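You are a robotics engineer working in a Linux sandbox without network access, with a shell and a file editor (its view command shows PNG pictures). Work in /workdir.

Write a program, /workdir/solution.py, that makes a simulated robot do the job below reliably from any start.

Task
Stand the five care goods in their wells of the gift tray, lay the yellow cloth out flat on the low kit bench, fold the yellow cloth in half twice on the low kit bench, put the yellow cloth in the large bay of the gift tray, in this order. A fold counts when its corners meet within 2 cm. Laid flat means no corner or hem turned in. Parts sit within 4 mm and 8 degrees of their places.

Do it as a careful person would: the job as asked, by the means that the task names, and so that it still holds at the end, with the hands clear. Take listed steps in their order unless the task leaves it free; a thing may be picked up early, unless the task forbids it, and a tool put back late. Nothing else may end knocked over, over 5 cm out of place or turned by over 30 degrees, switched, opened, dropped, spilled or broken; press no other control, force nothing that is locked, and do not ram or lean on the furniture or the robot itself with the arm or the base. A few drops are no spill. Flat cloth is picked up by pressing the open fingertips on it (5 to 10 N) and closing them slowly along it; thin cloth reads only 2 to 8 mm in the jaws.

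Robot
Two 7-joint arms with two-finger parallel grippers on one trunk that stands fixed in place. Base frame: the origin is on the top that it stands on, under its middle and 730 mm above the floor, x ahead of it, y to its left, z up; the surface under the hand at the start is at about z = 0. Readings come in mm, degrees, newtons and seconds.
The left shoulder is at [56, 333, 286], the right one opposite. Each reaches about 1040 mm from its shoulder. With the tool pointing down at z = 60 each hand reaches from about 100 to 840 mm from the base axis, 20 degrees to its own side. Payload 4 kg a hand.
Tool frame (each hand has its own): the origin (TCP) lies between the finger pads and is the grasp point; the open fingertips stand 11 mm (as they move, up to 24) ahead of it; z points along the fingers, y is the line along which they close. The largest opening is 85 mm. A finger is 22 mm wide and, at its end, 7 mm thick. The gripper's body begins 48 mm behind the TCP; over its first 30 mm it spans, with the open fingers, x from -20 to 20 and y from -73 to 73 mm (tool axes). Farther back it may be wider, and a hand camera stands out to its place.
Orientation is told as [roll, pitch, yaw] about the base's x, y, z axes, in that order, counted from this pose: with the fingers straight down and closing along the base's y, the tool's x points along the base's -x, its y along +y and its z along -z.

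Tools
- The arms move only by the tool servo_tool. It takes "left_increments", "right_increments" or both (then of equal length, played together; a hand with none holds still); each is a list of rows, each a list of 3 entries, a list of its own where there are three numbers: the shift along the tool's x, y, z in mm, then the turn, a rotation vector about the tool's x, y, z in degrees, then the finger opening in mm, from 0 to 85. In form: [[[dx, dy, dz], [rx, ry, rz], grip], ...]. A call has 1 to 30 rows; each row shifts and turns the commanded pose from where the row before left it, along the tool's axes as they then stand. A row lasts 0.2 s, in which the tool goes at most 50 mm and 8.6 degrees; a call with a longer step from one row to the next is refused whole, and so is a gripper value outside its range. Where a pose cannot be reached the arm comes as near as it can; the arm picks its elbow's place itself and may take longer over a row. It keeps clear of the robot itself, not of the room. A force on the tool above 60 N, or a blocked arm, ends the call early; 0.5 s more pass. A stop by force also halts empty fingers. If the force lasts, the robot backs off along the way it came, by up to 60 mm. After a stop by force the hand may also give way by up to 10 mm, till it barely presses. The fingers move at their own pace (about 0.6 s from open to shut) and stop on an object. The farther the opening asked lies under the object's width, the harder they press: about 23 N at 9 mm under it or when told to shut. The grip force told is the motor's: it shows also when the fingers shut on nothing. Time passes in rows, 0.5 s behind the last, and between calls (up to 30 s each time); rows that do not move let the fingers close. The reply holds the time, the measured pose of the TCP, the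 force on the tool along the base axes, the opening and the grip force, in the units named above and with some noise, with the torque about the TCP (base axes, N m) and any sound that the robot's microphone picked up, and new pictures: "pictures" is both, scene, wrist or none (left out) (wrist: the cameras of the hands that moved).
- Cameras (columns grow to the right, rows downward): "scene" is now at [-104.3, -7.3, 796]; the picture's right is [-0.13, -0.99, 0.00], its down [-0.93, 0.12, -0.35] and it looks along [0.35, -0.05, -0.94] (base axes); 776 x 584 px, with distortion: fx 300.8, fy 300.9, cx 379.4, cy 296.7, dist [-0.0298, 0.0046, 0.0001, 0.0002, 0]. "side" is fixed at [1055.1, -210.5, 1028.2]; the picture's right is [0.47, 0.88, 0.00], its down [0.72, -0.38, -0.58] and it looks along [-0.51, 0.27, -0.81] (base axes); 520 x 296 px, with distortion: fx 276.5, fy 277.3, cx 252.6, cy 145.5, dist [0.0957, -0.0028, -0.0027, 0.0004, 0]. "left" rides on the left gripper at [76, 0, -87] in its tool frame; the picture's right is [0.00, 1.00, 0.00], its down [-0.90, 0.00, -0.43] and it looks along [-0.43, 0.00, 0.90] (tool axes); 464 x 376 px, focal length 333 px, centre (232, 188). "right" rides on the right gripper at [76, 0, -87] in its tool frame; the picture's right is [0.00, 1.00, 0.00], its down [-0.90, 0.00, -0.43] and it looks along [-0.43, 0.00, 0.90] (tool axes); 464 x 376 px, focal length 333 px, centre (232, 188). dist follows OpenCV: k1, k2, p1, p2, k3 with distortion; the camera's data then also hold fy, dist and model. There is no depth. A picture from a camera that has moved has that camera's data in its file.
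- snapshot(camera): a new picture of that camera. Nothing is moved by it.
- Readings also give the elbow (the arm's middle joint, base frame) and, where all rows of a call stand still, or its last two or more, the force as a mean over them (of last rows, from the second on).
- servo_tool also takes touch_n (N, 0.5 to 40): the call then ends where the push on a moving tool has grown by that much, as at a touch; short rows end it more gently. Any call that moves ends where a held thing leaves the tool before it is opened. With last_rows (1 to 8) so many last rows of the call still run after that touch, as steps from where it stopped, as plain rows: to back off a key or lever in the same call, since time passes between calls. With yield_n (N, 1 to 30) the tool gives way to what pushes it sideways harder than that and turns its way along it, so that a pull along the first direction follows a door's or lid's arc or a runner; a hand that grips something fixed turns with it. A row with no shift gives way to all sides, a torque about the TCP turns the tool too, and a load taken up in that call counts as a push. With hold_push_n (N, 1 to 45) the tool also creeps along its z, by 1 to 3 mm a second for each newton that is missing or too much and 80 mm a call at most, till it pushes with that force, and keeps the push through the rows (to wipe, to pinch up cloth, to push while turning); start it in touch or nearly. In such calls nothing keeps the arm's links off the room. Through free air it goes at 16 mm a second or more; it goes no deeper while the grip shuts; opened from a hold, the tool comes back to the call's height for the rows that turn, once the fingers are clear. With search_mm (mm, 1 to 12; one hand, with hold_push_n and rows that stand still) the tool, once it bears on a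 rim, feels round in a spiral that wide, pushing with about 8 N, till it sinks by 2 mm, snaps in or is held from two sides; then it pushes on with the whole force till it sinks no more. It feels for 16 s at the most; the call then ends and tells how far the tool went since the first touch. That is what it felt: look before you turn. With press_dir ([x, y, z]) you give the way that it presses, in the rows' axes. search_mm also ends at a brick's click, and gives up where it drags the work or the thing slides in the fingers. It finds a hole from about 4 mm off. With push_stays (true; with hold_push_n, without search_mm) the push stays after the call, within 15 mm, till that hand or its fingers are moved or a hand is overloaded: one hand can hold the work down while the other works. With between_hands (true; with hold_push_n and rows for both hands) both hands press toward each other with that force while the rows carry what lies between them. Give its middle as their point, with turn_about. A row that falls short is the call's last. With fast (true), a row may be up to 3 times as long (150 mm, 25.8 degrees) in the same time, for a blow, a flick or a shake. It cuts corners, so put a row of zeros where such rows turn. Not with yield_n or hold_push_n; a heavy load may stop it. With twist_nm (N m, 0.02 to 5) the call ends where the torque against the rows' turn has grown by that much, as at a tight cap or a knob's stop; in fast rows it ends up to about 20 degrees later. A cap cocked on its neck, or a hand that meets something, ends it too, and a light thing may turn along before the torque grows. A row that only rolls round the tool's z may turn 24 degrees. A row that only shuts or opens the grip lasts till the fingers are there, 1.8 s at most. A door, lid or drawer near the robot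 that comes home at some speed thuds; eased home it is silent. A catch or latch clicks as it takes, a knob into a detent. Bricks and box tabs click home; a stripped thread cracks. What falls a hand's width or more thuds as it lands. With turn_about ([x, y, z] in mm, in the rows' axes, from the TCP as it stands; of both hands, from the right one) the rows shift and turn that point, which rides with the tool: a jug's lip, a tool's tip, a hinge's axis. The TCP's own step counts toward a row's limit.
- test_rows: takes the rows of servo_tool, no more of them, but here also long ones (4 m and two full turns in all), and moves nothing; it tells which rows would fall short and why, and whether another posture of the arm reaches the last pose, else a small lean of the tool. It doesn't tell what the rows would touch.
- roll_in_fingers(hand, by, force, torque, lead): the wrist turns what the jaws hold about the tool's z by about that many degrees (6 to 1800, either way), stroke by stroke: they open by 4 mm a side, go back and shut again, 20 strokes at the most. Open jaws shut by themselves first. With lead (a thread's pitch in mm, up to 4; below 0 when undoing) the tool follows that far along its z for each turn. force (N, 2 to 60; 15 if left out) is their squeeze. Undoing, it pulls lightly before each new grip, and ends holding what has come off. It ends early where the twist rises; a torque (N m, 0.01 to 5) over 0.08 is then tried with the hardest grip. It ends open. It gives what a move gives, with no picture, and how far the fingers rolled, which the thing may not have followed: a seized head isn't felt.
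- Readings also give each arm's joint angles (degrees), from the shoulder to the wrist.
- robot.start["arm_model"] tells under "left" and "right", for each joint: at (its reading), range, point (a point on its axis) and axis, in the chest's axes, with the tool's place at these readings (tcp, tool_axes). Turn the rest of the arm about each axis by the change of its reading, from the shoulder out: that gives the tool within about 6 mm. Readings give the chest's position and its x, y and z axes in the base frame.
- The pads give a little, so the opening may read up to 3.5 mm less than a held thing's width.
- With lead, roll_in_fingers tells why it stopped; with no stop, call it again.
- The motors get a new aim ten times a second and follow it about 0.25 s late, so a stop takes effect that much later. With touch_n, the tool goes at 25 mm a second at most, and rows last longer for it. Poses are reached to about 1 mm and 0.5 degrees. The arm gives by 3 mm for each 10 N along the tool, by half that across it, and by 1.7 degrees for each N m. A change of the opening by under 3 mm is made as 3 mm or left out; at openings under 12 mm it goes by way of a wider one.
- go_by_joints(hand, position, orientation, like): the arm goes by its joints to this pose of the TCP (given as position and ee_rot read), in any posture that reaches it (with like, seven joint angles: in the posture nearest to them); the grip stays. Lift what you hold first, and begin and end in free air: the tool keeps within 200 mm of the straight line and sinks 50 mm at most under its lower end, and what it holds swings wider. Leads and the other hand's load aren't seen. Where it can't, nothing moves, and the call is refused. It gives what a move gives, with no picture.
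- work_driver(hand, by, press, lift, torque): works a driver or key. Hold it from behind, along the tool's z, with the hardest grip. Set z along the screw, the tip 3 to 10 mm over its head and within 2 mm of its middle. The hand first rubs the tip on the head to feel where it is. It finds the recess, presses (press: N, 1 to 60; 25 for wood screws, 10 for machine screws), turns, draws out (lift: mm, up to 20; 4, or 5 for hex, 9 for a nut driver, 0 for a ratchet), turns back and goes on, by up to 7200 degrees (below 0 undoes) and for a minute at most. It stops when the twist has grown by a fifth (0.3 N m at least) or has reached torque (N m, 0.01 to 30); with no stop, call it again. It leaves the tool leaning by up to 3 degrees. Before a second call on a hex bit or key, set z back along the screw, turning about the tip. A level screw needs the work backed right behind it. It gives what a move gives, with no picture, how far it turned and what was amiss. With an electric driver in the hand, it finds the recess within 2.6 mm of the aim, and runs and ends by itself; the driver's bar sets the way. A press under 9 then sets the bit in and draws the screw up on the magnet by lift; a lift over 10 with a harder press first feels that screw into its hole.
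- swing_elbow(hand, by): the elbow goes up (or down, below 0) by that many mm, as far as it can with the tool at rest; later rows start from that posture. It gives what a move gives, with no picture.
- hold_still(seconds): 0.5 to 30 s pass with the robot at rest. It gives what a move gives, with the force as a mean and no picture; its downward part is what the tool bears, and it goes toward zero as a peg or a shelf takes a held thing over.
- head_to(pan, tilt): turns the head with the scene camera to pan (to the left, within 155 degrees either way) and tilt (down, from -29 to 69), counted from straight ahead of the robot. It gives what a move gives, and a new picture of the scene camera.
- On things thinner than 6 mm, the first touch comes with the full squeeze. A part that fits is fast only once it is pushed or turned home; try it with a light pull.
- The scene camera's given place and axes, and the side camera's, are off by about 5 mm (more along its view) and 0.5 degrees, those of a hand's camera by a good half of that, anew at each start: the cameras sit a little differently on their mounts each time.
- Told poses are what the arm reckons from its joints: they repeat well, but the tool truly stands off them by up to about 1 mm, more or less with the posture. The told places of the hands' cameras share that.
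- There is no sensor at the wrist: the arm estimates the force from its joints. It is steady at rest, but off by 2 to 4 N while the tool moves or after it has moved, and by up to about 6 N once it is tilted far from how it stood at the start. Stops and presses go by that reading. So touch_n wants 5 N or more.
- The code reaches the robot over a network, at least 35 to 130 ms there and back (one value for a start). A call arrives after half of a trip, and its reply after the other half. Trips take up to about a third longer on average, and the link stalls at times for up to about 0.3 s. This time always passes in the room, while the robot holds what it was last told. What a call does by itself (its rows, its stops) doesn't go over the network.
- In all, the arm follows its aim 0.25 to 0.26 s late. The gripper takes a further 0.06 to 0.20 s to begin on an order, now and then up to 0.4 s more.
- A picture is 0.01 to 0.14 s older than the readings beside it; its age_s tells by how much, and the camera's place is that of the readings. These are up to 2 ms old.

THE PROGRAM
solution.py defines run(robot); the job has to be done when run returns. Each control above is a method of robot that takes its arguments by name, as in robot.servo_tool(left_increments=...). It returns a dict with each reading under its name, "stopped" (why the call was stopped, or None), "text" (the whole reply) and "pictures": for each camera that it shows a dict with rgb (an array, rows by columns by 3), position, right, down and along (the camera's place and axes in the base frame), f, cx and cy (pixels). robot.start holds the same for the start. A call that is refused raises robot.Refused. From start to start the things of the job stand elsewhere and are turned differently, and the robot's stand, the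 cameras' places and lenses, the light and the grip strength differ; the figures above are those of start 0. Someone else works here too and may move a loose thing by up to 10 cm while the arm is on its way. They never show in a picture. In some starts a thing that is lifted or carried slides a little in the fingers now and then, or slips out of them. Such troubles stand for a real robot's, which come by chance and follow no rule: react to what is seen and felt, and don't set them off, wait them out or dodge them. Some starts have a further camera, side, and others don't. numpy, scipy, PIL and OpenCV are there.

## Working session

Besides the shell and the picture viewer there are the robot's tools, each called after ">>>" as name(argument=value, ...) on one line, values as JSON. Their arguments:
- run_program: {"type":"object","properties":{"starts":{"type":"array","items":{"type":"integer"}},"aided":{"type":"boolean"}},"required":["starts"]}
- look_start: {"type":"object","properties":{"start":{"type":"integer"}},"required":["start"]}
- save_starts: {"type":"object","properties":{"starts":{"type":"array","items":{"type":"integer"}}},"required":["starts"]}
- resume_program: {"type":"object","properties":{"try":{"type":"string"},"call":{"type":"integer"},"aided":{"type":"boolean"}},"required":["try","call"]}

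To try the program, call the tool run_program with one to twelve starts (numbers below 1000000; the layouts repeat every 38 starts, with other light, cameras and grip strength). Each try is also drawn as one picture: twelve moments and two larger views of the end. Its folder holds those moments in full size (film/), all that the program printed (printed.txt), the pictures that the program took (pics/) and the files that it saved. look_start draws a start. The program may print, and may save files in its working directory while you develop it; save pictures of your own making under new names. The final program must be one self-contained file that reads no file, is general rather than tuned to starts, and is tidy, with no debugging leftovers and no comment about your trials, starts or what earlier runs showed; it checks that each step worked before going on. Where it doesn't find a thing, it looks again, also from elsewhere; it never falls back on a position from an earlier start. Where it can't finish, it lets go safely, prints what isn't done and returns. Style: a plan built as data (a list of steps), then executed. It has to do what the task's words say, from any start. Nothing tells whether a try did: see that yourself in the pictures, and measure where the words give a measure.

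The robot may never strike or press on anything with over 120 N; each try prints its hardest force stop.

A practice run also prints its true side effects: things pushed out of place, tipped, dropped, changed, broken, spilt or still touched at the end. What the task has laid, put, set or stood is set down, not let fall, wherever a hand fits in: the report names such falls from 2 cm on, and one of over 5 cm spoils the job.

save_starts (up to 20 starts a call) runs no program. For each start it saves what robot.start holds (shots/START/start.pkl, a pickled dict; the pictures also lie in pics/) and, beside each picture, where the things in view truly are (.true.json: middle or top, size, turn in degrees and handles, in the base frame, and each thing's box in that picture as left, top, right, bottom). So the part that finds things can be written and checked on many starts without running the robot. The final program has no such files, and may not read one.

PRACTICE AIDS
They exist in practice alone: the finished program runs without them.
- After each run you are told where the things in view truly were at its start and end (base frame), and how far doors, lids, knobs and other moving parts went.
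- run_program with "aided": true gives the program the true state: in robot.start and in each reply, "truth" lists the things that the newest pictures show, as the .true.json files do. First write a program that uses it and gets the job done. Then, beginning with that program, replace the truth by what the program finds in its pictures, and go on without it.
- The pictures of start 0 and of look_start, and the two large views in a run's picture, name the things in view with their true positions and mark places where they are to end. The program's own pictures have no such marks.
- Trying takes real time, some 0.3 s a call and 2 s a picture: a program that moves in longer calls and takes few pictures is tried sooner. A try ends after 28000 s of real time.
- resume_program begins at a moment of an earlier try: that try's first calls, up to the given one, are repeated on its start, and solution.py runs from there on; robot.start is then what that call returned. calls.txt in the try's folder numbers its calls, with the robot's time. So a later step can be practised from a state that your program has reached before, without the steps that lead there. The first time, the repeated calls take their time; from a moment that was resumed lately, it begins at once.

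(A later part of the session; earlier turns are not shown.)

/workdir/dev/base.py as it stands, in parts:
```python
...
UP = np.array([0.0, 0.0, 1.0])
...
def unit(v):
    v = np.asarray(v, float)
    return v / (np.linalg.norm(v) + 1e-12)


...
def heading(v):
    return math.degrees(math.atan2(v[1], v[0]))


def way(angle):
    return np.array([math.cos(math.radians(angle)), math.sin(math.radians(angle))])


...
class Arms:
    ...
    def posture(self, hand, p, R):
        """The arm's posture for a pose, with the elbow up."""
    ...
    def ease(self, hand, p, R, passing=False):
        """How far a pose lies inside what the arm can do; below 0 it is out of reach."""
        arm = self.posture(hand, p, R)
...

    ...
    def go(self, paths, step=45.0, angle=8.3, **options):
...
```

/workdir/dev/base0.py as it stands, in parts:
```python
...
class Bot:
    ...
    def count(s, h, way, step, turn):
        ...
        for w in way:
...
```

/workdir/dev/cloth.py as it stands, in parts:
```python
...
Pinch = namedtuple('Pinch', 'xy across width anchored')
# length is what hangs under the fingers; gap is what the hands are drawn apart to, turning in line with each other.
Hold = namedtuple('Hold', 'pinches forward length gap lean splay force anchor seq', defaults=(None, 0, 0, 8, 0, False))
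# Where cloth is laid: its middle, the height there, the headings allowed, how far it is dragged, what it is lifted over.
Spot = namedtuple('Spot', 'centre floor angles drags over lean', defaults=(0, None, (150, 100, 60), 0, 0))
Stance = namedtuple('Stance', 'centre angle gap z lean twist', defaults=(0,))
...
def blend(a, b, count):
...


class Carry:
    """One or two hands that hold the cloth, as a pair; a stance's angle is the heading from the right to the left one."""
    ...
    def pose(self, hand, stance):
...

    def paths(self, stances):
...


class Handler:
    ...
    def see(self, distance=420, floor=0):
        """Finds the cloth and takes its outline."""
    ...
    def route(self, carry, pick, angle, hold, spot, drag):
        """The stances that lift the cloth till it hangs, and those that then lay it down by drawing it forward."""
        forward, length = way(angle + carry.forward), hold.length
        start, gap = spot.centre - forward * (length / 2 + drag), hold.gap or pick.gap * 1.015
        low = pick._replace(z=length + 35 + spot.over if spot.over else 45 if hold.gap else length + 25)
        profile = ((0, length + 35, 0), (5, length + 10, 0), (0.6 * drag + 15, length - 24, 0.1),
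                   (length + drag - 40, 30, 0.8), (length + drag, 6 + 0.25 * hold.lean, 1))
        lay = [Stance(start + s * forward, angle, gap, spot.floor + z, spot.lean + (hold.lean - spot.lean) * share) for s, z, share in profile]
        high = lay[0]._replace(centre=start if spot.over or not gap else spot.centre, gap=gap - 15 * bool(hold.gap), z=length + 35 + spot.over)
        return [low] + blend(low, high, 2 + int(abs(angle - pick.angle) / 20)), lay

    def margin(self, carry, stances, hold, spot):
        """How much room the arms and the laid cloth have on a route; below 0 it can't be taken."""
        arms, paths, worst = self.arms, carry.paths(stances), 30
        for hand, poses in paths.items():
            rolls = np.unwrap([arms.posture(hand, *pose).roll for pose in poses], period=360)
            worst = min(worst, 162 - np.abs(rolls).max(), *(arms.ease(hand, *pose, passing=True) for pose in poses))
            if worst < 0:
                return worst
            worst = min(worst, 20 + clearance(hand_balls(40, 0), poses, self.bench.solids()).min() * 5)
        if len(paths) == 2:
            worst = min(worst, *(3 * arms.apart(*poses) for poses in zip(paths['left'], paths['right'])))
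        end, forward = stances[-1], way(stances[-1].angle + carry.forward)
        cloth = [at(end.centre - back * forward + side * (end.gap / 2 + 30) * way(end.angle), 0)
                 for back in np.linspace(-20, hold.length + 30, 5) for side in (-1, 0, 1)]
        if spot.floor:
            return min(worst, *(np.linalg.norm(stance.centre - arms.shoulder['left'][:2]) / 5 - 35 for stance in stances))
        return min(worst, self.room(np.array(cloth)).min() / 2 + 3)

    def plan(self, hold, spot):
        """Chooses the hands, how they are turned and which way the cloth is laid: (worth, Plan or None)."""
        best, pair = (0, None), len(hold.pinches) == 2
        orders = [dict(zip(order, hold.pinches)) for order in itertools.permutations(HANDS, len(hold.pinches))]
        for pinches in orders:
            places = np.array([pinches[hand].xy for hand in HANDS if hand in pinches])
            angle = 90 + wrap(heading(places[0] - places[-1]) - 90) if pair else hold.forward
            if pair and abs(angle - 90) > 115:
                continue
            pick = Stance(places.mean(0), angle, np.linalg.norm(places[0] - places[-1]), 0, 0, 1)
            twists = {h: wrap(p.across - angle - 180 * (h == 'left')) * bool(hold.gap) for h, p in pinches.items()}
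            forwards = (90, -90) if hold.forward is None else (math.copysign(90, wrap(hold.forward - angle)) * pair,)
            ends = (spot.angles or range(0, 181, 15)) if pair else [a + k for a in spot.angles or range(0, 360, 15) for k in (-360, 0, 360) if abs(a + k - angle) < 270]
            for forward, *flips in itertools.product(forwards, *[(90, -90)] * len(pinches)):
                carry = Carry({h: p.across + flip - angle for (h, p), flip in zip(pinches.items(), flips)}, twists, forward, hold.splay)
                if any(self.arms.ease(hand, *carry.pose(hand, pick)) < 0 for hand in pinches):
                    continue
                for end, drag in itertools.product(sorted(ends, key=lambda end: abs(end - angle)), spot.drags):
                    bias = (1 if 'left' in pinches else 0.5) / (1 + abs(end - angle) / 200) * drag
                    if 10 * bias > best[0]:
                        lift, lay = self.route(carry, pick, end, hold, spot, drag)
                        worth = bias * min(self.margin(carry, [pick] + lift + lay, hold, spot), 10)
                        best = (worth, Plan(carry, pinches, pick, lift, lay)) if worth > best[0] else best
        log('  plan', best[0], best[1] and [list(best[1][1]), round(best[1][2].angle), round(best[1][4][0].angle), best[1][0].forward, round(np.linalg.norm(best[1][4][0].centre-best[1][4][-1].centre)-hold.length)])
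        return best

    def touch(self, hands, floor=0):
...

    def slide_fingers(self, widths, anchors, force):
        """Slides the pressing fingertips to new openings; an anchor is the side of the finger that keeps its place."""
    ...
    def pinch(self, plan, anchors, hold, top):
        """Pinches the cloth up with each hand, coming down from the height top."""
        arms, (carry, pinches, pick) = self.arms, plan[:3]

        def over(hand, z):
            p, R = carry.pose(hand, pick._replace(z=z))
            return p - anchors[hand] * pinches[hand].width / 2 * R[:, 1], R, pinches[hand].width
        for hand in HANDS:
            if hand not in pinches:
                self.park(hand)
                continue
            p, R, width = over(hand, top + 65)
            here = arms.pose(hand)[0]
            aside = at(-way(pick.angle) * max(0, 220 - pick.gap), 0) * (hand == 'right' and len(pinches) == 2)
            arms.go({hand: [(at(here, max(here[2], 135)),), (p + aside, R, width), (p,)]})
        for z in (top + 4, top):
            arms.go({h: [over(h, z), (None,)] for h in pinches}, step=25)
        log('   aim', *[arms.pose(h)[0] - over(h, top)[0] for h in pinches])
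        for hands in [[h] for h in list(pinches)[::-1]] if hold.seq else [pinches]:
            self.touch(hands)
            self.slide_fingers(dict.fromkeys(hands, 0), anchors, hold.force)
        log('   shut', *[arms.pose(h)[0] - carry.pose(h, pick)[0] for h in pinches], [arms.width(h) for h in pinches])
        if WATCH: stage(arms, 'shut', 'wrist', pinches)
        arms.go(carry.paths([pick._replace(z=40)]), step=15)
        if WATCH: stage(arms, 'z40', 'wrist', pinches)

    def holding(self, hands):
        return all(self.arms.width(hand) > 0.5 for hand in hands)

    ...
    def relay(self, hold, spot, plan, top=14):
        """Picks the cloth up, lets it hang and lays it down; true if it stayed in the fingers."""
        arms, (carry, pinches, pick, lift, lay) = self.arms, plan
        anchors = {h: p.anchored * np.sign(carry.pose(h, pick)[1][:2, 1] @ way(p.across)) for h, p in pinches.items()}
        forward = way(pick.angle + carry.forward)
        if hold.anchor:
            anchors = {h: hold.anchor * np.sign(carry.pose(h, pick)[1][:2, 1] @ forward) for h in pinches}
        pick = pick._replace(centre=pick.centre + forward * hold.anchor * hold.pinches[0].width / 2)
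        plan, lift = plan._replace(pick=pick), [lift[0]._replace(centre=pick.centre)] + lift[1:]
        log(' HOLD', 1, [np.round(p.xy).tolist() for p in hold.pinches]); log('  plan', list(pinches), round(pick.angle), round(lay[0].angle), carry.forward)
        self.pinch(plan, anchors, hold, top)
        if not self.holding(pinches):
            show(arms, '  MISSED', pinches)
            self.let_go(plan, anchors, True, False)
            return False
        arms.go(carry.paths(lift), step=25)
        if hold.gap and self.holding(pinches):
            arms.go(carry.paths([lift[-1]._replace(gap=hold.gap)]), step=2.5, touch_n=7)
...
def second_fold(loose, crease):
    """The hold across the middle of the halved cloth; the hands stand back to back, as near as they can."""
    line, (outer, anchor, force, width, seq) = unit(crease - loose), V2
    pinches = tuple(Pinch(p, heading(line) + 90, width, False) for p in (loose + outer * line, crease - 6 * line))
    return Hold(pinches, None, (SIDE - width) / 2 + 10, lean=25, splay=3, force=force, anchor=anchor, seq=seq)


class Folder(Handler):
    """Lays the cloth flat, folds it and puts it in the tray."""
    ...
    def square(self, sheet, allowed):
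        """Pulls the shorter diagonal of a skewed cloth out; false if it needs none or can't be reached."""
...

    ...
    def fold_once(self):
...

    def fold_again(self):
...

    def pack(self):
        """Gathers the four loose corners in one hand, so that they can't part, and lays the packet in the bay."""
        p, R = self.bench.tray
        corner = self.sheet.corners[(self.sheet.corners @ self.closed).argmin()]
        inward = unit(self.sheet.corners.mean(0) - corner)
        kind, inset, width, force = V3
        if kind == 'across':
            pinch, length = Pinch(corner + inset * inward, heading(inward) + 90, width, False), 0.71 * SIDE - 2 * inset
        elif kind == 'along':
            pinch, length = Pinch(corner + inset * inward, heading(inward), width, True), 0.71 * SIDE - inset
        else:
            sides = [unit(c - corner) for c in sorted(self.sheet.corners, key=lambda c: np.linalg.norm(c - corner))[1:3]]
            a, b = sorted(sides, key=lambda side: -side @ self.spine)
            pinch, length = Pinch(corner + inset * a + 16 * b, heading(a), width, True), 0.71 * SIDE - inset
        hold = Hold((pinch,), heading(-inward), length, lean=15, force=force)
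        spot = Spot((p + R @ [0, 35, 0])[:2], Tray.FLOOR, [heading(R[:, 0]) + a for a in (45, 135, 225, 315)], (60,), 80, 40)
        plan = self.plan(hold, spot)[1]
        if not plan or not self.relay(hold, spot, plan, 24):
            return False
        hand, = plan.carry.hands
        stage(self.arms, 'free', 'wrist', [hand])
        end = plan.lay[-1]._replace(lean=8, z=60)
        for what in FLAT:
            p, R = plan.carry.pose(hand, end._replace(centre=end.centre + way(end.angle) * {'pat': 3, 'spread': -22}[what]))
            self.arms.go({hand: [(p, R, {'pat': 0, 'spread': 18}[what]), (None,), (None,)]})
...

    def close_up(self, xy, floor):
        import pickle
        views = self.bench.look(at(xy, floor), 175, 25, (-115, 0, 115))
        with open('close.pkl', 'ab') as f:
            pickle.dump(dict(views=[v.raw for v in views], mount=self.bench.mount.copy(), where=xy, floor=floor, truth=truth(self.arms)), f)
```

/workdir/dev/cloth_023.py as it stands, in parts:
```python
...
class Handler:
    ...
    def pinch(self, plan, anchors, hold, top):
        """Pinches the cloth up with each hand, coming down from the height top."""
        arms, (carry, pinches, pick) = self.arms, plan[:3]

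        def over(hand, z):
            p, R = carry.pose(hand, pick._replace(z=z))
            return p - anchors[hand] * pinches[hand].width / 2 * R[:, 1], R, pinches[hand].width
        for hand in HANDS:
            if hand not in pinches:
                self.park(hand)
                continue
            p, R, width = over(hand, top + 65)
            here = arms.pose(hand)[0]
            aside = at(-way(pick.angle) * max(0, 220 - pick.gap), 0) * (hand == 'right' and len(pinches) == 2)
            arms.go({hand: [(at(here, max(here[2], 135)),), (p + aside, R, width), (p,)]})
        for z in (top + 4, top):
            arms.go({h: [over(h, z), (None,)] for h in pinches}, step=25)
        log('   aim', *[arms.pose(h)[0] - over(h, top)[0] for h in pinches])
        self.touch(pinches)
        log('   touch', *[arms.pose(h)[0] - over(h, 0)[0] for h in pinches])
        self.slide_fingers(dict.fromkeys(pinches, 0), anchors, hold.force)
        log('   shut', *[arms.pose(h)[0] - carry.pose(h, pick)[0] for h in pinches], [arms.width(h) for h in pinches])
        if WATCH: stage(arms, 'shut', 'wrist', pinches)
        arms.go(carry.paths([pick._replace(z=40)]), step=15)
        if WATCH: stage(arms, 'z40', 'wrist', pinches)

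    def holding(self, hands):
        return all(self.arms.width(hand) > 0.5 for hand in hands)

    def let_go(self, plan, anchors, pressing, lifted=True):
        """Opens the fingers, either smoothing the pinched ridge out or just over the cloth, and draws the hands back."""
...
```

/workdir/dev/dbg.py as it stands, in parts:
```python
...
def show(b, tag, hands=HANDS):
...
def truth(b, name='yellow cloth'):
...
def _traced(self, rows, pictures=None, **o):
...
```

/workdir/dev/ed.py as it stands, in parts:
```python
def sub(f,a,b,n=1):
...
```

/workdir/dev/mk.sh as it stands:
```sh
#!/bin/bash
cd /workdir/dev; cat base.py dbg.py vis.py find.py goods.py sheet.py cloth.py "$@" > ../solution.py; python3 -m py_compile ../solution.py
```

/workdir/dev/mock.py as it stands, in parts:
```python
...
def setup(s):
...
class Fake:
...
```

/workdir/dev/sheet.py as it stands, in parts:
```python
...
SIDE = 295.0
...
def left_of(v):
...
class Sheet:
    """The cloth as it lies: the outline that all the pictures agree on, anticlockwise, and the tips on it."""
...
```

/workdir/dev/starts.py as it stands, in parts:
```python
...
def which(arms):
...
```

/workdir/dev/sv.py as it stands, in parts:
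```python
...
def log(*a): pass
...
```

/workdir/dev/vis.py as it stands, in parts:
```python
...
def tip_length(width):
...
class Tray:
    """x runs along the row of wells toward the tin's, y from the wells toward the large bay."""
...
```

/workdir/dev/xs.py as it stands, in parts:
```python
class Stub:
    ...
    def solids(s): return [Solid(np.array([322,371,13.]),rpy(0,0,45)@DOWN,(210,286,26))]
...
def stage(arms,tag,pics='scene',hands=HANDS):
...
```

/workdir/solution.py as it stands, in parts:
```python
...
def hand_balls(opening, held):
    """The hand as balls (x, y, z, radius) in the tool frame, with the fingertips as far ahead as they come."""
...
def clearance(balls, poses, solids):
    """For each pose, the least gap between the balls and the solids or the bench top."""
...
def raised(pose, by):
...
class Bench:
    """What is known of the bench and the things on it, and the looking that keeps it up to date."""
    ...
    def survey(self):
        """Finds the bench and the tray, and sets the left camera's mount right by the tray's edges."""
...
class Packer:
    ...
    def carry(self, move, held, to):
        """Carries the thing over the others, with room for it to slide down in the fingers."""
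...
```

View /workdir/dev/a.png

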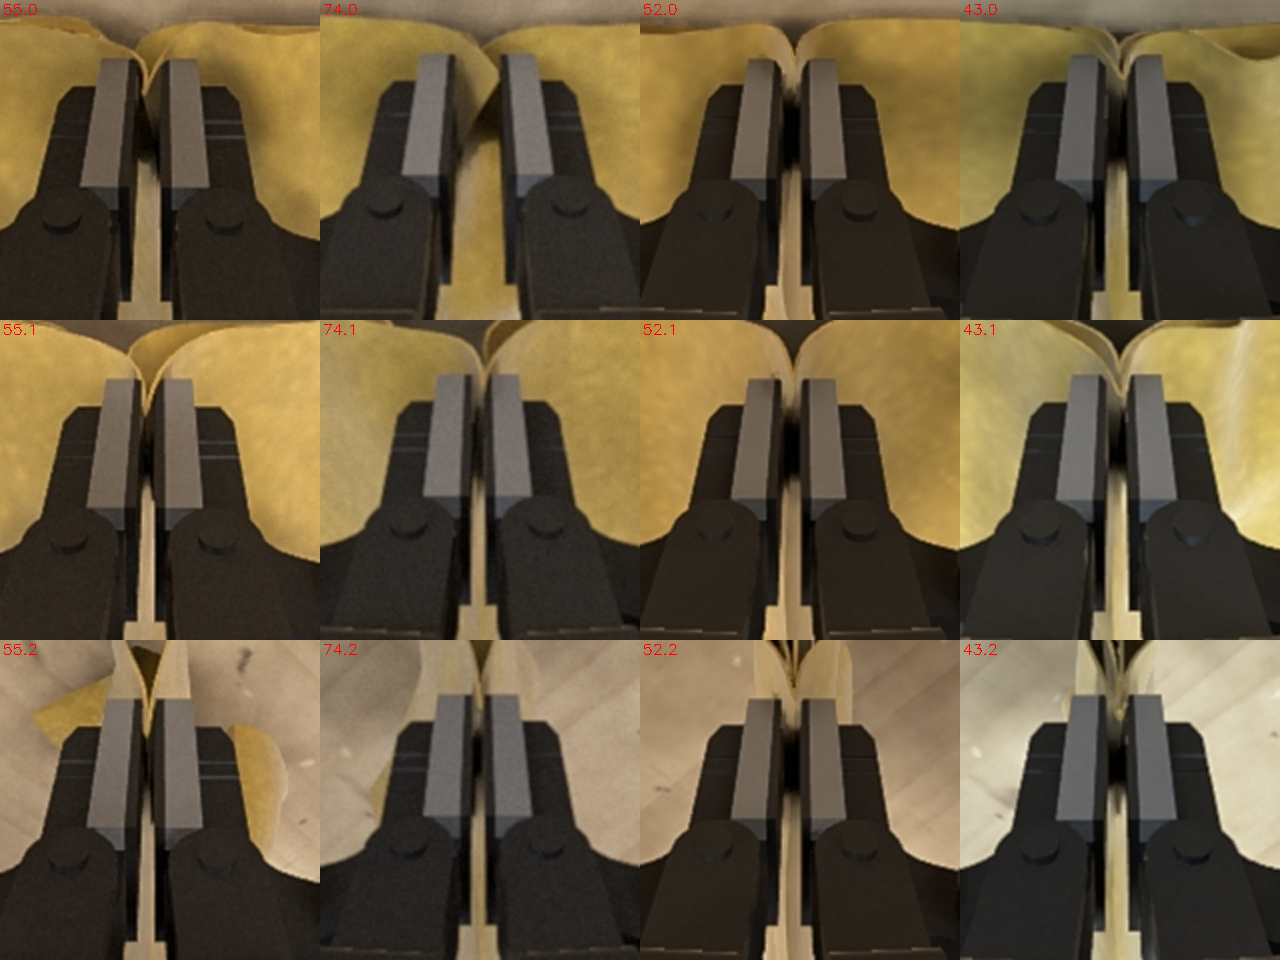

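```bash
cd /workdir; grep -n -B2 -A4 "hold_push" runs/025_start52/trace.txt | tail -24 | sed 's/ q\[[^]]*\]//g' | cut -c1-200; sed -n '/STEP fold_once/,$p' runs/025_start52/log.txt | cut -c1-200 | grep -v "tip " | head -30
```

```text
--
31-32 t128 |l [261,-36,38] [0,0,179] F[1,2,0] w40.5 |r [525,-41,38] [0,0,179] F[0,0,0] w39.6   
32-33 t130 |l [261,-35,24] [0,0,179] F[0,3,2] w40.7 |r [524,-41,24] [0,0,179] F[1,0,2] w39.6 ['touch_n']  stopped in row 6 (left hand): the force on the tool changed by as much as was asked; the c
33:34 t133 |l [261,-36,25] [0,0,179] F[1,2,7] w2.1 |r [526,-40,25] [0,0,179] F[0,1,8] w2.1 ['hold_push_n']  
34-35 t135 |l [260,-34,60] [0,0,179] F[0,1,-1] w2.1 |r [522,-41,60] [0,0,179] F[0,0,1] w2.1   
35-36 t137 |l [255,-50,196] [0,0,180] F[2,2,0] w2.1 |r [524,-50,197] [0,0,-180] F[0,0,1] w2.1   
36-37 t142 |l [256,-129,34] [-25,0,-180] F[1,1,2] w2.1 |r [525,-128,35] [-25,0,-180] F[0,-1,0] w2.1   
37-38 t144 |l [256,-129,34] [-25,0,-180] F[1,1,2] w26.0 |r [525,-128,34] [-25,0,-180] F[1,-1,0] w26.0   
--
47-49 t177 |l [391,-4,42] [0,-3,-91] F[2,3,0] w46.5 |r [388,-129,41] [0,-3,89] F[0,0,1] w46.5   
48-50 t179 |l [391,-4,24] [0,-3,-91] F[0,2,2] w46.5 |r [388,-129,24] [0,-3,89] F[0,0,0] w46.5 ['touch_n']  stopped in row 6 (left hand): the force on the tool changed by as much as was asked; the c
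49:51 t183 |l [394,-6,26] [1,-3,-91] F[1,1,25] w3.7 |r [391,-127,25] [0,-3,89] F[-1,0,23] w2.3 ['hold_push_n']  
50-52 t184 |l [394,-6,26] [1,-3,-91] F[1,1,25] w3.7 |r [391,-127,25] [0,-3,89] F[-1,0,22] w2.3  ['right', 'left'] 
51-53 t185 |l [387,-2,52] [0,-3,-91] F[2,-3,0] w3.7 |r [386,-128,55] [0,-3,89] F[0,3,0] w2.3   
52-54 t186 |l [388,-2,51] [0,-3,-91] F[2,-3,0] w3.7 |r [386,-128,54] [1,-3,89] F[0,3,0] w2.3  ['right', 'left'] 
53-55 t188 |l [390,13,194] [0,-3,-90] F[1,-5,0] w3.7 |r [390,-114,194] [0,-3,90] F[0,5,1] w2.3   
--
66-68 t220 |l [345,8,48] [0,0,136] F[1,-1,1] w85.1   
67-69 t222 |l [344,8,11] [0,0,136] F[0,2,1] w85.1 ['touch_n']  
68:70 t227 |l [348,7,24] [0,0,136] F[2,2,13] w3.9 ['hold_push_n']  
69-71 t228 |l [348,7,24] [0,0,136] F[2,2,13] w3.9  ['left'] 
70-72 t229 |l [341,9,58] [0,0,136] F[0,1,0] w3.9   
71-73 t230 |l [341,9,58] [0,0,136] F[0,1,0] w3.9  ['left'] 
72-74 t235 |l [298,274,288] [0,40,90] F[0,1,-2] w3.9   
STEP fold_once True 160.3 44
  plan 996.3 [['left', 'right'], 89, 90, -90, 100]
 HOLD 1 [[390.0, -4.0], [389.0, -127.0]]
  plan ['left', 'right'] 89 90 -90
   aim [0.4, -0.6, -0.2] [-0.6, -0.5, -0.6]
   shut [3.5, -3.4, 1.9] [2.5, 1.3, 1.3] [3.7, 2.3]
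> shut [[526,9,1],[521,8,3],[266,15,1],[265,13,1]] 0.5 [3.7, 2.3]
> z40 [[514,11,1],[509,10,3],[263,14,1],[262,12,1]] 0.4 [3.7, 2.3]
  up t188/384 |l [390, 13, 194] [0, -3, -90] F[1, -5, 0] w3.7 g27 |r [390, -114, 194] [0, -3, 90] F[0, 5, 1] w2.3 g28 
> up [[389,28,34],[408,26,42],[381,27,37],[389,24,35]] 0.1 [3.7, 2.3]
  laid t194/441 |l [467, 14, 35] [-25, -3, -88] F[0, -6, 2] w3.2 g28 |r [467, -113, 35] [25, -3, 89] F[0, 7, 1] w2.3 g28 
> laid [[328,27,1],[340,28,1],[325,28,3],[325,26,2]] 0.2 [3.2, 2.3]
  SEE [390.0, -50.0]
SHEET 24 [398.8, -45.5] ([[328, 27, 1], [339, 28, 1], [325, 28, 3], [325, 26, 2]], 0.26)
 misfit [2.1, 2.4, 1.6] [3.8, 4.7, 12.4, 11.9]
STEP fold_again True 212.5 65
  plan 153.8 [['left'], 136, 90, 0.0, 60]
 HOLD 1 [[344.0, 8.0]]
  plan ['left'] 136 90 0.0
   aim [0.4, 0.2, -0.2]
   shut [3.4, -0.3, 0.0] [3.9]
> shut [[337,18,6],[340,16,1],[332,22,36],[335,19,15]] 0.2 [3.9]
> z40 [[330,20,41],[333,18,35],[326,23,70],[329,20,49]] 0.2 [3.9]
  up t235/621 |l [298, 274, 288] [0, 40, 90] F[0, 1, -2] w3.9 g28 
> up [[297,274,265],[297,267,263],[298,297,284],[296,282,271]] 0.1 [3.9]
  laid t240/663 |l [298, 478, 40] [0, 15, 90] F[1, -1, 0] w3.9 g28 
> laid [[297,488,19],[297,482,14],[298,501,47],[296,492,28]] 0.2 [3.9]
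> free [[299,495,7],[289,480,7],[310,506,28],[300,501,11]] 0.2 [26.0]
> pat [[298,500,7],[293,485,7],[307,507,10],[301,508,7]] 0.2 [0.0]
  SEE [297.8, 395.6]
```

```bash
cd /workdir/dev; cp cloth.py cloth_025.py; cat ed.py
python3 - <<'E'
from ed import *
s=open('cloth.py').read()
def rep(a,b):
    global s
    assert s.count(a)==1,(a,s.count(a)); s=s.replace(a,b)
rep("""'pinches forward length gap lean splay force anchor seq', defaults=(None, 0, 0, 8, 0, False))""","""'pinches forward length gap lean splay force part tilt', defaults=(None, 0, 0, 8, 0, 0))""")
rep("hold.gap or pick.gap * 1.015","hold.gap or pick.gap * (1.005 if hold.part else 1.015)")
rep("pick = Stance(places.mean(0), angle, np.linalg.norm(places[0] - places[-1]), 0, 0, 1)","pick = Stance(places.mean(0), angle, np.linalg.norm(places[0] - places[-1]), 0.2 * hold.tilt, hold.tilt, 1)")
rep("""        for hands in [[h] for h in list(pinches)[::-1]] if hold.seq else [pinches]:
            self.touch(hands)
            self.slide_fingers(dict.fromkeys(hands, 0), anchors, hold.force)
""","""        self.touch(pinches)
        if hold.tilt:
            self.nip(plan)
        else:
            self.slide_fingers(dict.fromkeys(pinches, hold.part), anchors, hold.force)
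        if hold.part:
            level = np.mean([arms.pose(h)[0][2] for h in pinches]) - tip_length(hold.part)
            arms.go({h: [raised(arms.pose(h), 3.5 + 0.36 * hold.force)] for h in pinches})
            log('   level', level)
            if WATCH: stage(arms, 'part', 'wrist', pinches)
            arms.go({h: [carry.pose(h, pick._replace(z=level + 2.5))] + [(None, None, w) for w in np.linspace(hold.part, 0, 5)] + [(None,)] for h in pinches})
""")
rep("""        def over(hand, z):
            p, R = carry.pose(hand, pick._replace(z=z))
            return p - anchors[hand] * pinches[hand].width / 2 * R[:, 1], R, pinches[hand].width
""","""        def over(hand, z):
            p, R = carry.pose(hand, pick._replace(z=0))
            return p - z * R[:, 2] - anchors[hand] * pinches[hand].width / 2 * R[:, 1] * [1, 1, -1], R, pinches[hand].width
""")
rep("""    def holding(self, hands):
""","""    def nip(self, plan):
        \"\"\"Shuts leaning fingers on a raised edge; the lower one skims the bench, the upper one comes straight down.\"\"\"
        arms, hand = self.arms, plan.carry.hands[0]
        arms.go({hand: [raised(arms.pose(hand), 2.5)]})
        (p, R), width = arms.pose(hand), arms.grip[hand]
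        show(arms, '   nip', [hand]); stage(arms, 'open', 'wrist', [hand])
        step = R[:, 1] * [1, 1, -1] * np.sign(R[2, 1])
        arms.go({hand: [(p + step * (width - max(w, 4)) / 2 - UP, R, w) for w in np.linspace(width, 0, 7)] + [(None,)]})

    def holding(self, hands):
""")
rep("""        forward = way(pick.angle + carry.forward)
        if hold.anchor:
            anchors = {h: hold.anchor * np.sign(carry.pose(h, pick)[1][:2, 1] @ forward) for h in pinches}
        pick = pick._replace(centre=pick.centre + forward * hold.anchor * hold.pinches[0].width / 2)
        plan, lift = plan._replace(pick=pick), [lift[0]._replace(centre=pick.centre)] + lift[1:]
""","")
rep("""    line, (outer, anchor, force, width, seq) = unit(crease - loose), V2""","""    line, (outer, width, part, force) = unit(crease - loose), V2""")
rep("""None, (SIDE - width) / 2 + 10, lean=25, splay=3, force=force, anchor=anchor, seq=seq)""","""None, SIDE / 2 - 14, lean=25, splay=3, force=force, part=part)""")
a=s.index("    def pack(self):"); b=s.index("    def close_up")
s=s[:a]+'''    def pack(self):
        """Takes the packet by the middle of its raised spine and draws it over the rim into the bay."""
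        p, R = self.bench.tray
        corners = Sheet(self.sheet.views, self.sheet.middle, 11).corners
        middles = (corners + np.roll(corners, 1, 0)) / 2
        k = (middles @ self.spine).argmax()
        inward = left_of(unit(corners[k] - corners[k - 1]))
        tilt, inset, width = V3
        hold = Hold((Pinch(middles[k] + inset * inward, heading(inward), width, True),), heading(-inward), SIDE / 2 - 12, lean=25, tilt=tilt)
        spot = Spot((p + R @ [0, 35, 0])[:2], Tray.FLOOR, [heading(R[:, 0]) + a for a in (0, 180)], (68,), 80, 38)
        plan = self.plan(hold, spot)[1]
        if not plan or not self.relay(hold, spot, plan, 12):
            return False
        stage(self.arms, 'free', 'wrist', plan.carry.hands)
        self.sheet = self.see(260, Tray.FLOOR)
        return bool(self.sheet)
'''
open('cloth.py','w').write(s)
E
cat > x7.py <<'E'
ROUNDS=6; WATCH=False
V2=(14,46,22,9); V3=(25,15,26)
def run(robot):
    global V2,V3,WATCH
    arms=Arms(robot); k=[0,4,7,37,25,27,36,17,30,22,5,14].index(which(arms))
    V2=[(14,46,22,9),(14,50,22,9),(14,44,26,9)][k%3]; V3=[(25,15,26),(35,12,24),(12,17,30),(25,11,26)][k%4]; log('V',V2,V3)
    bench=Bench(arms); bench.survey(); f=Folder(arms,bench); out=[]
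    steps=(f.lay_flat,f.fold_once,f.fold_again,f.pack)
    for i,step in enumerate(steps):
        WATCH=i>1
        ok=step(); log('STEP',step.__name__,ok,arms.now['clock'],_traced.n)
        C=np.array(truth(arms)['own_corners']); D=np.sort(np.linalg.norm(C[:,None]-C,axis=-1),axis=1)
        out.append(round(D[:,1 if step==f.fold_once else 3].max()) if i else ok)
        if not ok and (i==0 or out[-1]>35): break
    print(out)
E
cat > t22.py <<'E'
from mock import *
sv.stage=lambda *a:0; sv.log=loud; sv.show=lambda *a:0
for s,a in ((0,10),(6,50)):
    F=setup(s); F.sheet=Fake(F.centre,a,288,288); t=time.time(); F.square(F.sheet,9)
    sv.log=lambda *a:0; print(F.fold_angles); sv.log=loud
    F.see=lambda *a:Fake(F.centre,heading(F.crease),295,147); print(F.fold_once(),time.time()-t); S1=F.sheet
    F.sheet=S1; F.see=lambda *a:Fake(F.centre,heading(F.closed)+45,147,147); print(F.fold_again(),time.time()-t); S=F.sheet; S.views=0
    sv.Sheet=lambda *a:S
    for F.spine in [way(heading(F.spine)+k) for k in (0,90,180,270)]:
      for sv.V3 in [(25,15,26),(35,12,24)]: F.sheet=S; print(heading(F.spine),end=' '); F.pack()
E
./mk.sh xs.py starts.py x7.py; head -12 sv.py; OMP_NUM_THREADS=1 python3 t22.py | grep -v "HOLD\|plan \['"
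```

```text
def sub(f,a,b,n=1):
    f='/workdir/dev/'+f; s=open(f).read(); assert s.count(a)>=1,(f,a); open(f,'w').write(s.replace(a,b) if n==0 else s.replace(a,b,n))
def between(f,a,b,new):
    f='/workdir/dev/'+f; s=open(f).read(); i=s.index(a); j=s.index(b,i) if b else len(s); open(f,'w').write(s[:i]+new+s[j:])
import sys,glob,pickle,re,ast; sys.path.insert(0,'/workdir/dev')
exec(open('/workdir/solution.py').read())
from mont import mont
def log(*a): pass
def sheets(run):
    out=[]
    with open(f'/workdir/runs/{run}/sheets.pkl','rb') as f:
        while True:
            try: out.append(pickle.load(f))
            except EOFError: return out
def mk(d): return Sheet([View(p,d['mount'],t) for p,t in d['views']],d['where'],d.get('floor',0))
def ortho(views,mid,half=230,step=1.8,z=2):
  lack 9.9
  plan stretch 4.9
[0, 15, 75, 90, 165, 180]
  plan 1131.7 [['left', 'right'], 10, 75, -90, 150]
  plan 1332.9 [['left', 'right'], 100, 75, -90, 150]
 misfit [0 0 0] [0 0 0 0]
True 13.18491530418396
  plan 911.3 [['left', 'right'], 165, 180, 90, 150]
   level 0.4
 misfit [0 0 0] [0 0 0 0]
True 14.073014259338379
-90.00000000000001   plan 0 None
-90.00000000000001   plan 0 None
-1.4210854715202004e-14   plan 0 None
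-1.4210854715202004e-14   plan 0 None
89.99999999999999   plan 0 None
89.99999999999999   plan 0 None
180.0   plan 0 None
180.0   plan 0 None
  lack 9.9
  plan stretch 4.9
[0, 15, 165, 180]
  plan 543.0 [['left', 'right'], 50, 165, -90, 100]
  plan 1140.3 [['left', 'right'], 140, 165, -90, 150]
 misfit [0 0 0] [0 0 0 0]
True 14.840054512023926
  plan 930.2 [['right', 'left'], 75, 90, -90, 100]
   level 0.4
 misfit [0 0 0] [0 0 0 0]
True 15.674874782562256
0.0   plan 0 None
0.0   plan 0 None
90.0   plan 0 None
90.0   plan 0 None
180.0   plan 0 None
180.0   plan 0 None
-90.00000000000001   plan 0 None
-90.00000000000001   plan 0 None
```

```bash
cd /workdir/dev; python3 - <<'E'
from ed import *
sub('cloth.py',"np.linalg.norm(stance.centre - arms.shoulder['left'][:2]) / 5 - 35","np.linalg.norm(stance.centre - arms.shoulder['left'][:2]) / 2 - 57")
sub('cloth.py',"clearance(hand_balls(40, 0), poses","clearance(hand_balls(16 if hold.tilt else 40, 0), poses")
E
./mk.sh xs.py starts.py x7.py; cat > t34.py <<'E'
from mock import *
for s in (0,6):
    F=setup(s); p,R=F.bench.tray; arms=F.arms
    hold=Hold((Pinch(F.centre,0,26,True),),0,135,lean=25,tilt=25)
    for hand,a in (('left',45),('right',225),('left',225)):
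      for flip in (90,-90):
        carry=Carry({hand:flip},{hand:0},0,0)
        spot=Spot((p+R@[0,35,0])[:2],6,[a],(68,),80,38)
        lift,lay=F.route(carry,Stance(F.centre,0,0,5,25,1),a,hold,spot,68)
        P=carry.paths(lift[-1:]+lay)[hand]
        print(s,hand,a,flip,[round(arms.ease(hand,*q,passing=True)) for q in P],[round(arms.posture(hand,*q).roll) for q in P],clearance(hand_balls(16,0),P,F.bench.solids()).round())
E
OMP_NUM_THREADS=1 python3 t34.py;  OMP_NUM_THREADS=1 python3 t22.py | grep -v "HOLD\|plan \['" | grep "^[-0-9]"
```

```text
0 left 45 90 [20, 23, 22, 29, 41, 46] [71, 75, 77, 79, 80, 80] [216. 143. 117.  88.  22.   5.]
0 left 45 -90 [20, 23, 22, 29, 41, 46] [-109, -105, -103, -101, -100, -100] [216. 143. 117.  88.  22.   5.]
0 right 225 90 [-5, 0, 3, 13, 28, 33] [-59, -54, -51, -41, -34, -32] [213. 143. 117.  88.  22.   5.]
0 right 225 -90 [-5, 0, 3, 13, 28, 33] [121, 126, 129, 139, 146, 148] [213. 143. 117.  88.  22.   5.]
0 left 225 90 [4, -2, -7, -17, -29, -31] [-169, 149, 129, 106, 53, 36] [213. 143. 117.  88.  22.   5.]
0 left 225 -90 [4, -2, -7, -17, -29, -31] [11, -31, -51, -74, -127, -144] [213. 143. 117.  88.  22.   5.]
6 left 45 90 [14, 12, 10, 17, 28, 34] [68, 73, 76, 79, 80, 80] [216. 143. 117.  88.  22.   5.]
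6 left 45 -90 [14, 12, 10, 17, 28, 34] [-112, -107, -104, -101, -100, -100] [216. 143. 117.  88.  22.   5.]
6 right 225 90 [6, 11, 13, 24, 33, 33] [-51, -44, -41, -31, -25, -22] [213. 143. 117.  88.  22.   5.]
6 right 225 -90 [6, 11, 13, 24, 33, 33] [129, 136, 139, 149, 155, 158] [213. 143. 117.  88.  22.   5.]
6 left 225 90 [-2, -9, -14, -23, -30, -29] [-178, 146, 127, 102, 40, 26] [213. 143. 117.  88.  22.   5.]
6 left 225 -90 [-2, -9, -14, -23, -30, -29] [2, -34, -53, -78, -140, -154] [213. 143. 117.  88.  22.   5.]
-90.00000000000001   plan 0 None
-90.00000000000001   plan 0 None
-1.4210854715202004e-14   plan 0 None
-1.4210854715202004e-14   plan 0 None
89.99999999999999   plan 555.1 [['left'], 90, 45, 0.0, 68]
89.99999999999999   plan 181.3 [['left'], 90, 45, 0.0, 68]
180.0   plan 320.0 [['left'], -180, 45, 0.0, 68]
180.0   plan 320.0 [['left'], -180, 45, 0.0, 68]
0.0   plan 86.5 [['right'], 0, -135, 0.0, 68]
0.0   plan 0 None
90.0   plan 376.7 [['left'], 90, 45, 0.0, 68]
90.0   plan 227.6 [['left'], 90, 45, 0.0, 68]
180.0   plan 217.2 [['left'], -180, 45, 0.0, 68]
180.0   plan 217.2 [['left'], -180, 45, 0.0, 68]
-90.00000000000001   plan 118.3 [['right'], -90, -135, 0.0, 68]
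-90.00000000000001   plan 118.3 [['right'], -90, -135, 0.0, 68]
```

```bash
cd /workdir/dev; grep -n "WELLS =\|ROW, \|FLOOR" vis.py | head -5; python3 - <<'E'
from ed import *
sub('cloth.py',"low = pick._replace(z=length + 35 + spot.over if spot.over else 45 if hold.gap else length + 25)","low = pick._replace(z=45 if hold.gap else length + 25, lean=0)")
sub('cloth.py',"""        return [low] + blend(low, high, 2 + int(abs(angle - pick.angle) / 20)), lay""","""        lift = blend(low, high, 2 + int(abs(angle - pick.angle) / 20) + 2 * bool(spot.over))
        if spot.over:
            lift = [stance._replace(z=min(2 * stance.z - low.z, high.z)) for stance in lift]
        return [low] + lift, lay""")
E
./mk.sh xs.py starts.py x7.py; OMP_NUM_THREADS=1 python3 t22.py | grep -v "HOLD\|plan \['" | grep "^[-0-9]"
```

```text
261:    HALF, WALL, RIM, FLOOR, SEAT, INSERT, ROW, SPLIT = (105, 143), 7, 26, 8, 6, 18, -101, -66
262:    WELLS = {'block': (-78, 14, 26), 'stick': (-50, 9), 'dauber': (-21, 16), 'bottle': (18, 18), 'tin': (66.8, 26)}
267:        walls.append((points, -normals, np.where(points[:, 1] < self.SPLIT, self.INSERT, self.FLOOR), self.RIM))
269:        walls.append((split, np.tile([0.0, 1.0], (30, 1)), self.FLOOR, self.INSERT))
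272:            walls.append((points + [x, self.ROW], -normals, self.FLOOR, self.INSERT))
-90.00000000000001   plan 406.0 [['left'], -90, 45, 0.0, 68]
-90.00000000000001   plan 36.2 [['left'], -90, 45, 0.0, 68]
-1.4210854715202004e-14   plan 555.1 [['left'], 0, 45, 0.0, 68]
-1.4210854715202004e-14   plan 289.2 [['left'], 0, 45, 0.0, 68]
89.99999999999999   plan 555.1 [['left'], 90, 45, 0.0, 68]
89.99999999999999   plan 181.3 [['left'], 90, 45, 0.0, 68]
180.0   plan 320.0 [['left'], -180, 45, 0.0, 68]
180.0   plan 320.0 [['left'], -180, 45, 0.0, 68]
0.0   plan 376.7 [['left'], 0, 45, 0.0, 68]
0.0   plan 195.8 [['left'], 0, 45, 0.0, 68]
90.0   plan 376.7 [['left'], 90, 45, 0.0, 68]
90.0   plan 227.6 [['left'], 90, 45, 0.0, 68]
180.0   plan 217.2 [['left'], -180, 45, 0.0, 68]
180.0   plan 217.2 [['left'], -180, 45, 0.0, 68]
-90.00000000000001   plan 275.5 [['left'], -90, 45, 0.0, 68]
-90.00000000000001   plan 118.3 [['right'], -90, -135, 0.0, 68]
```

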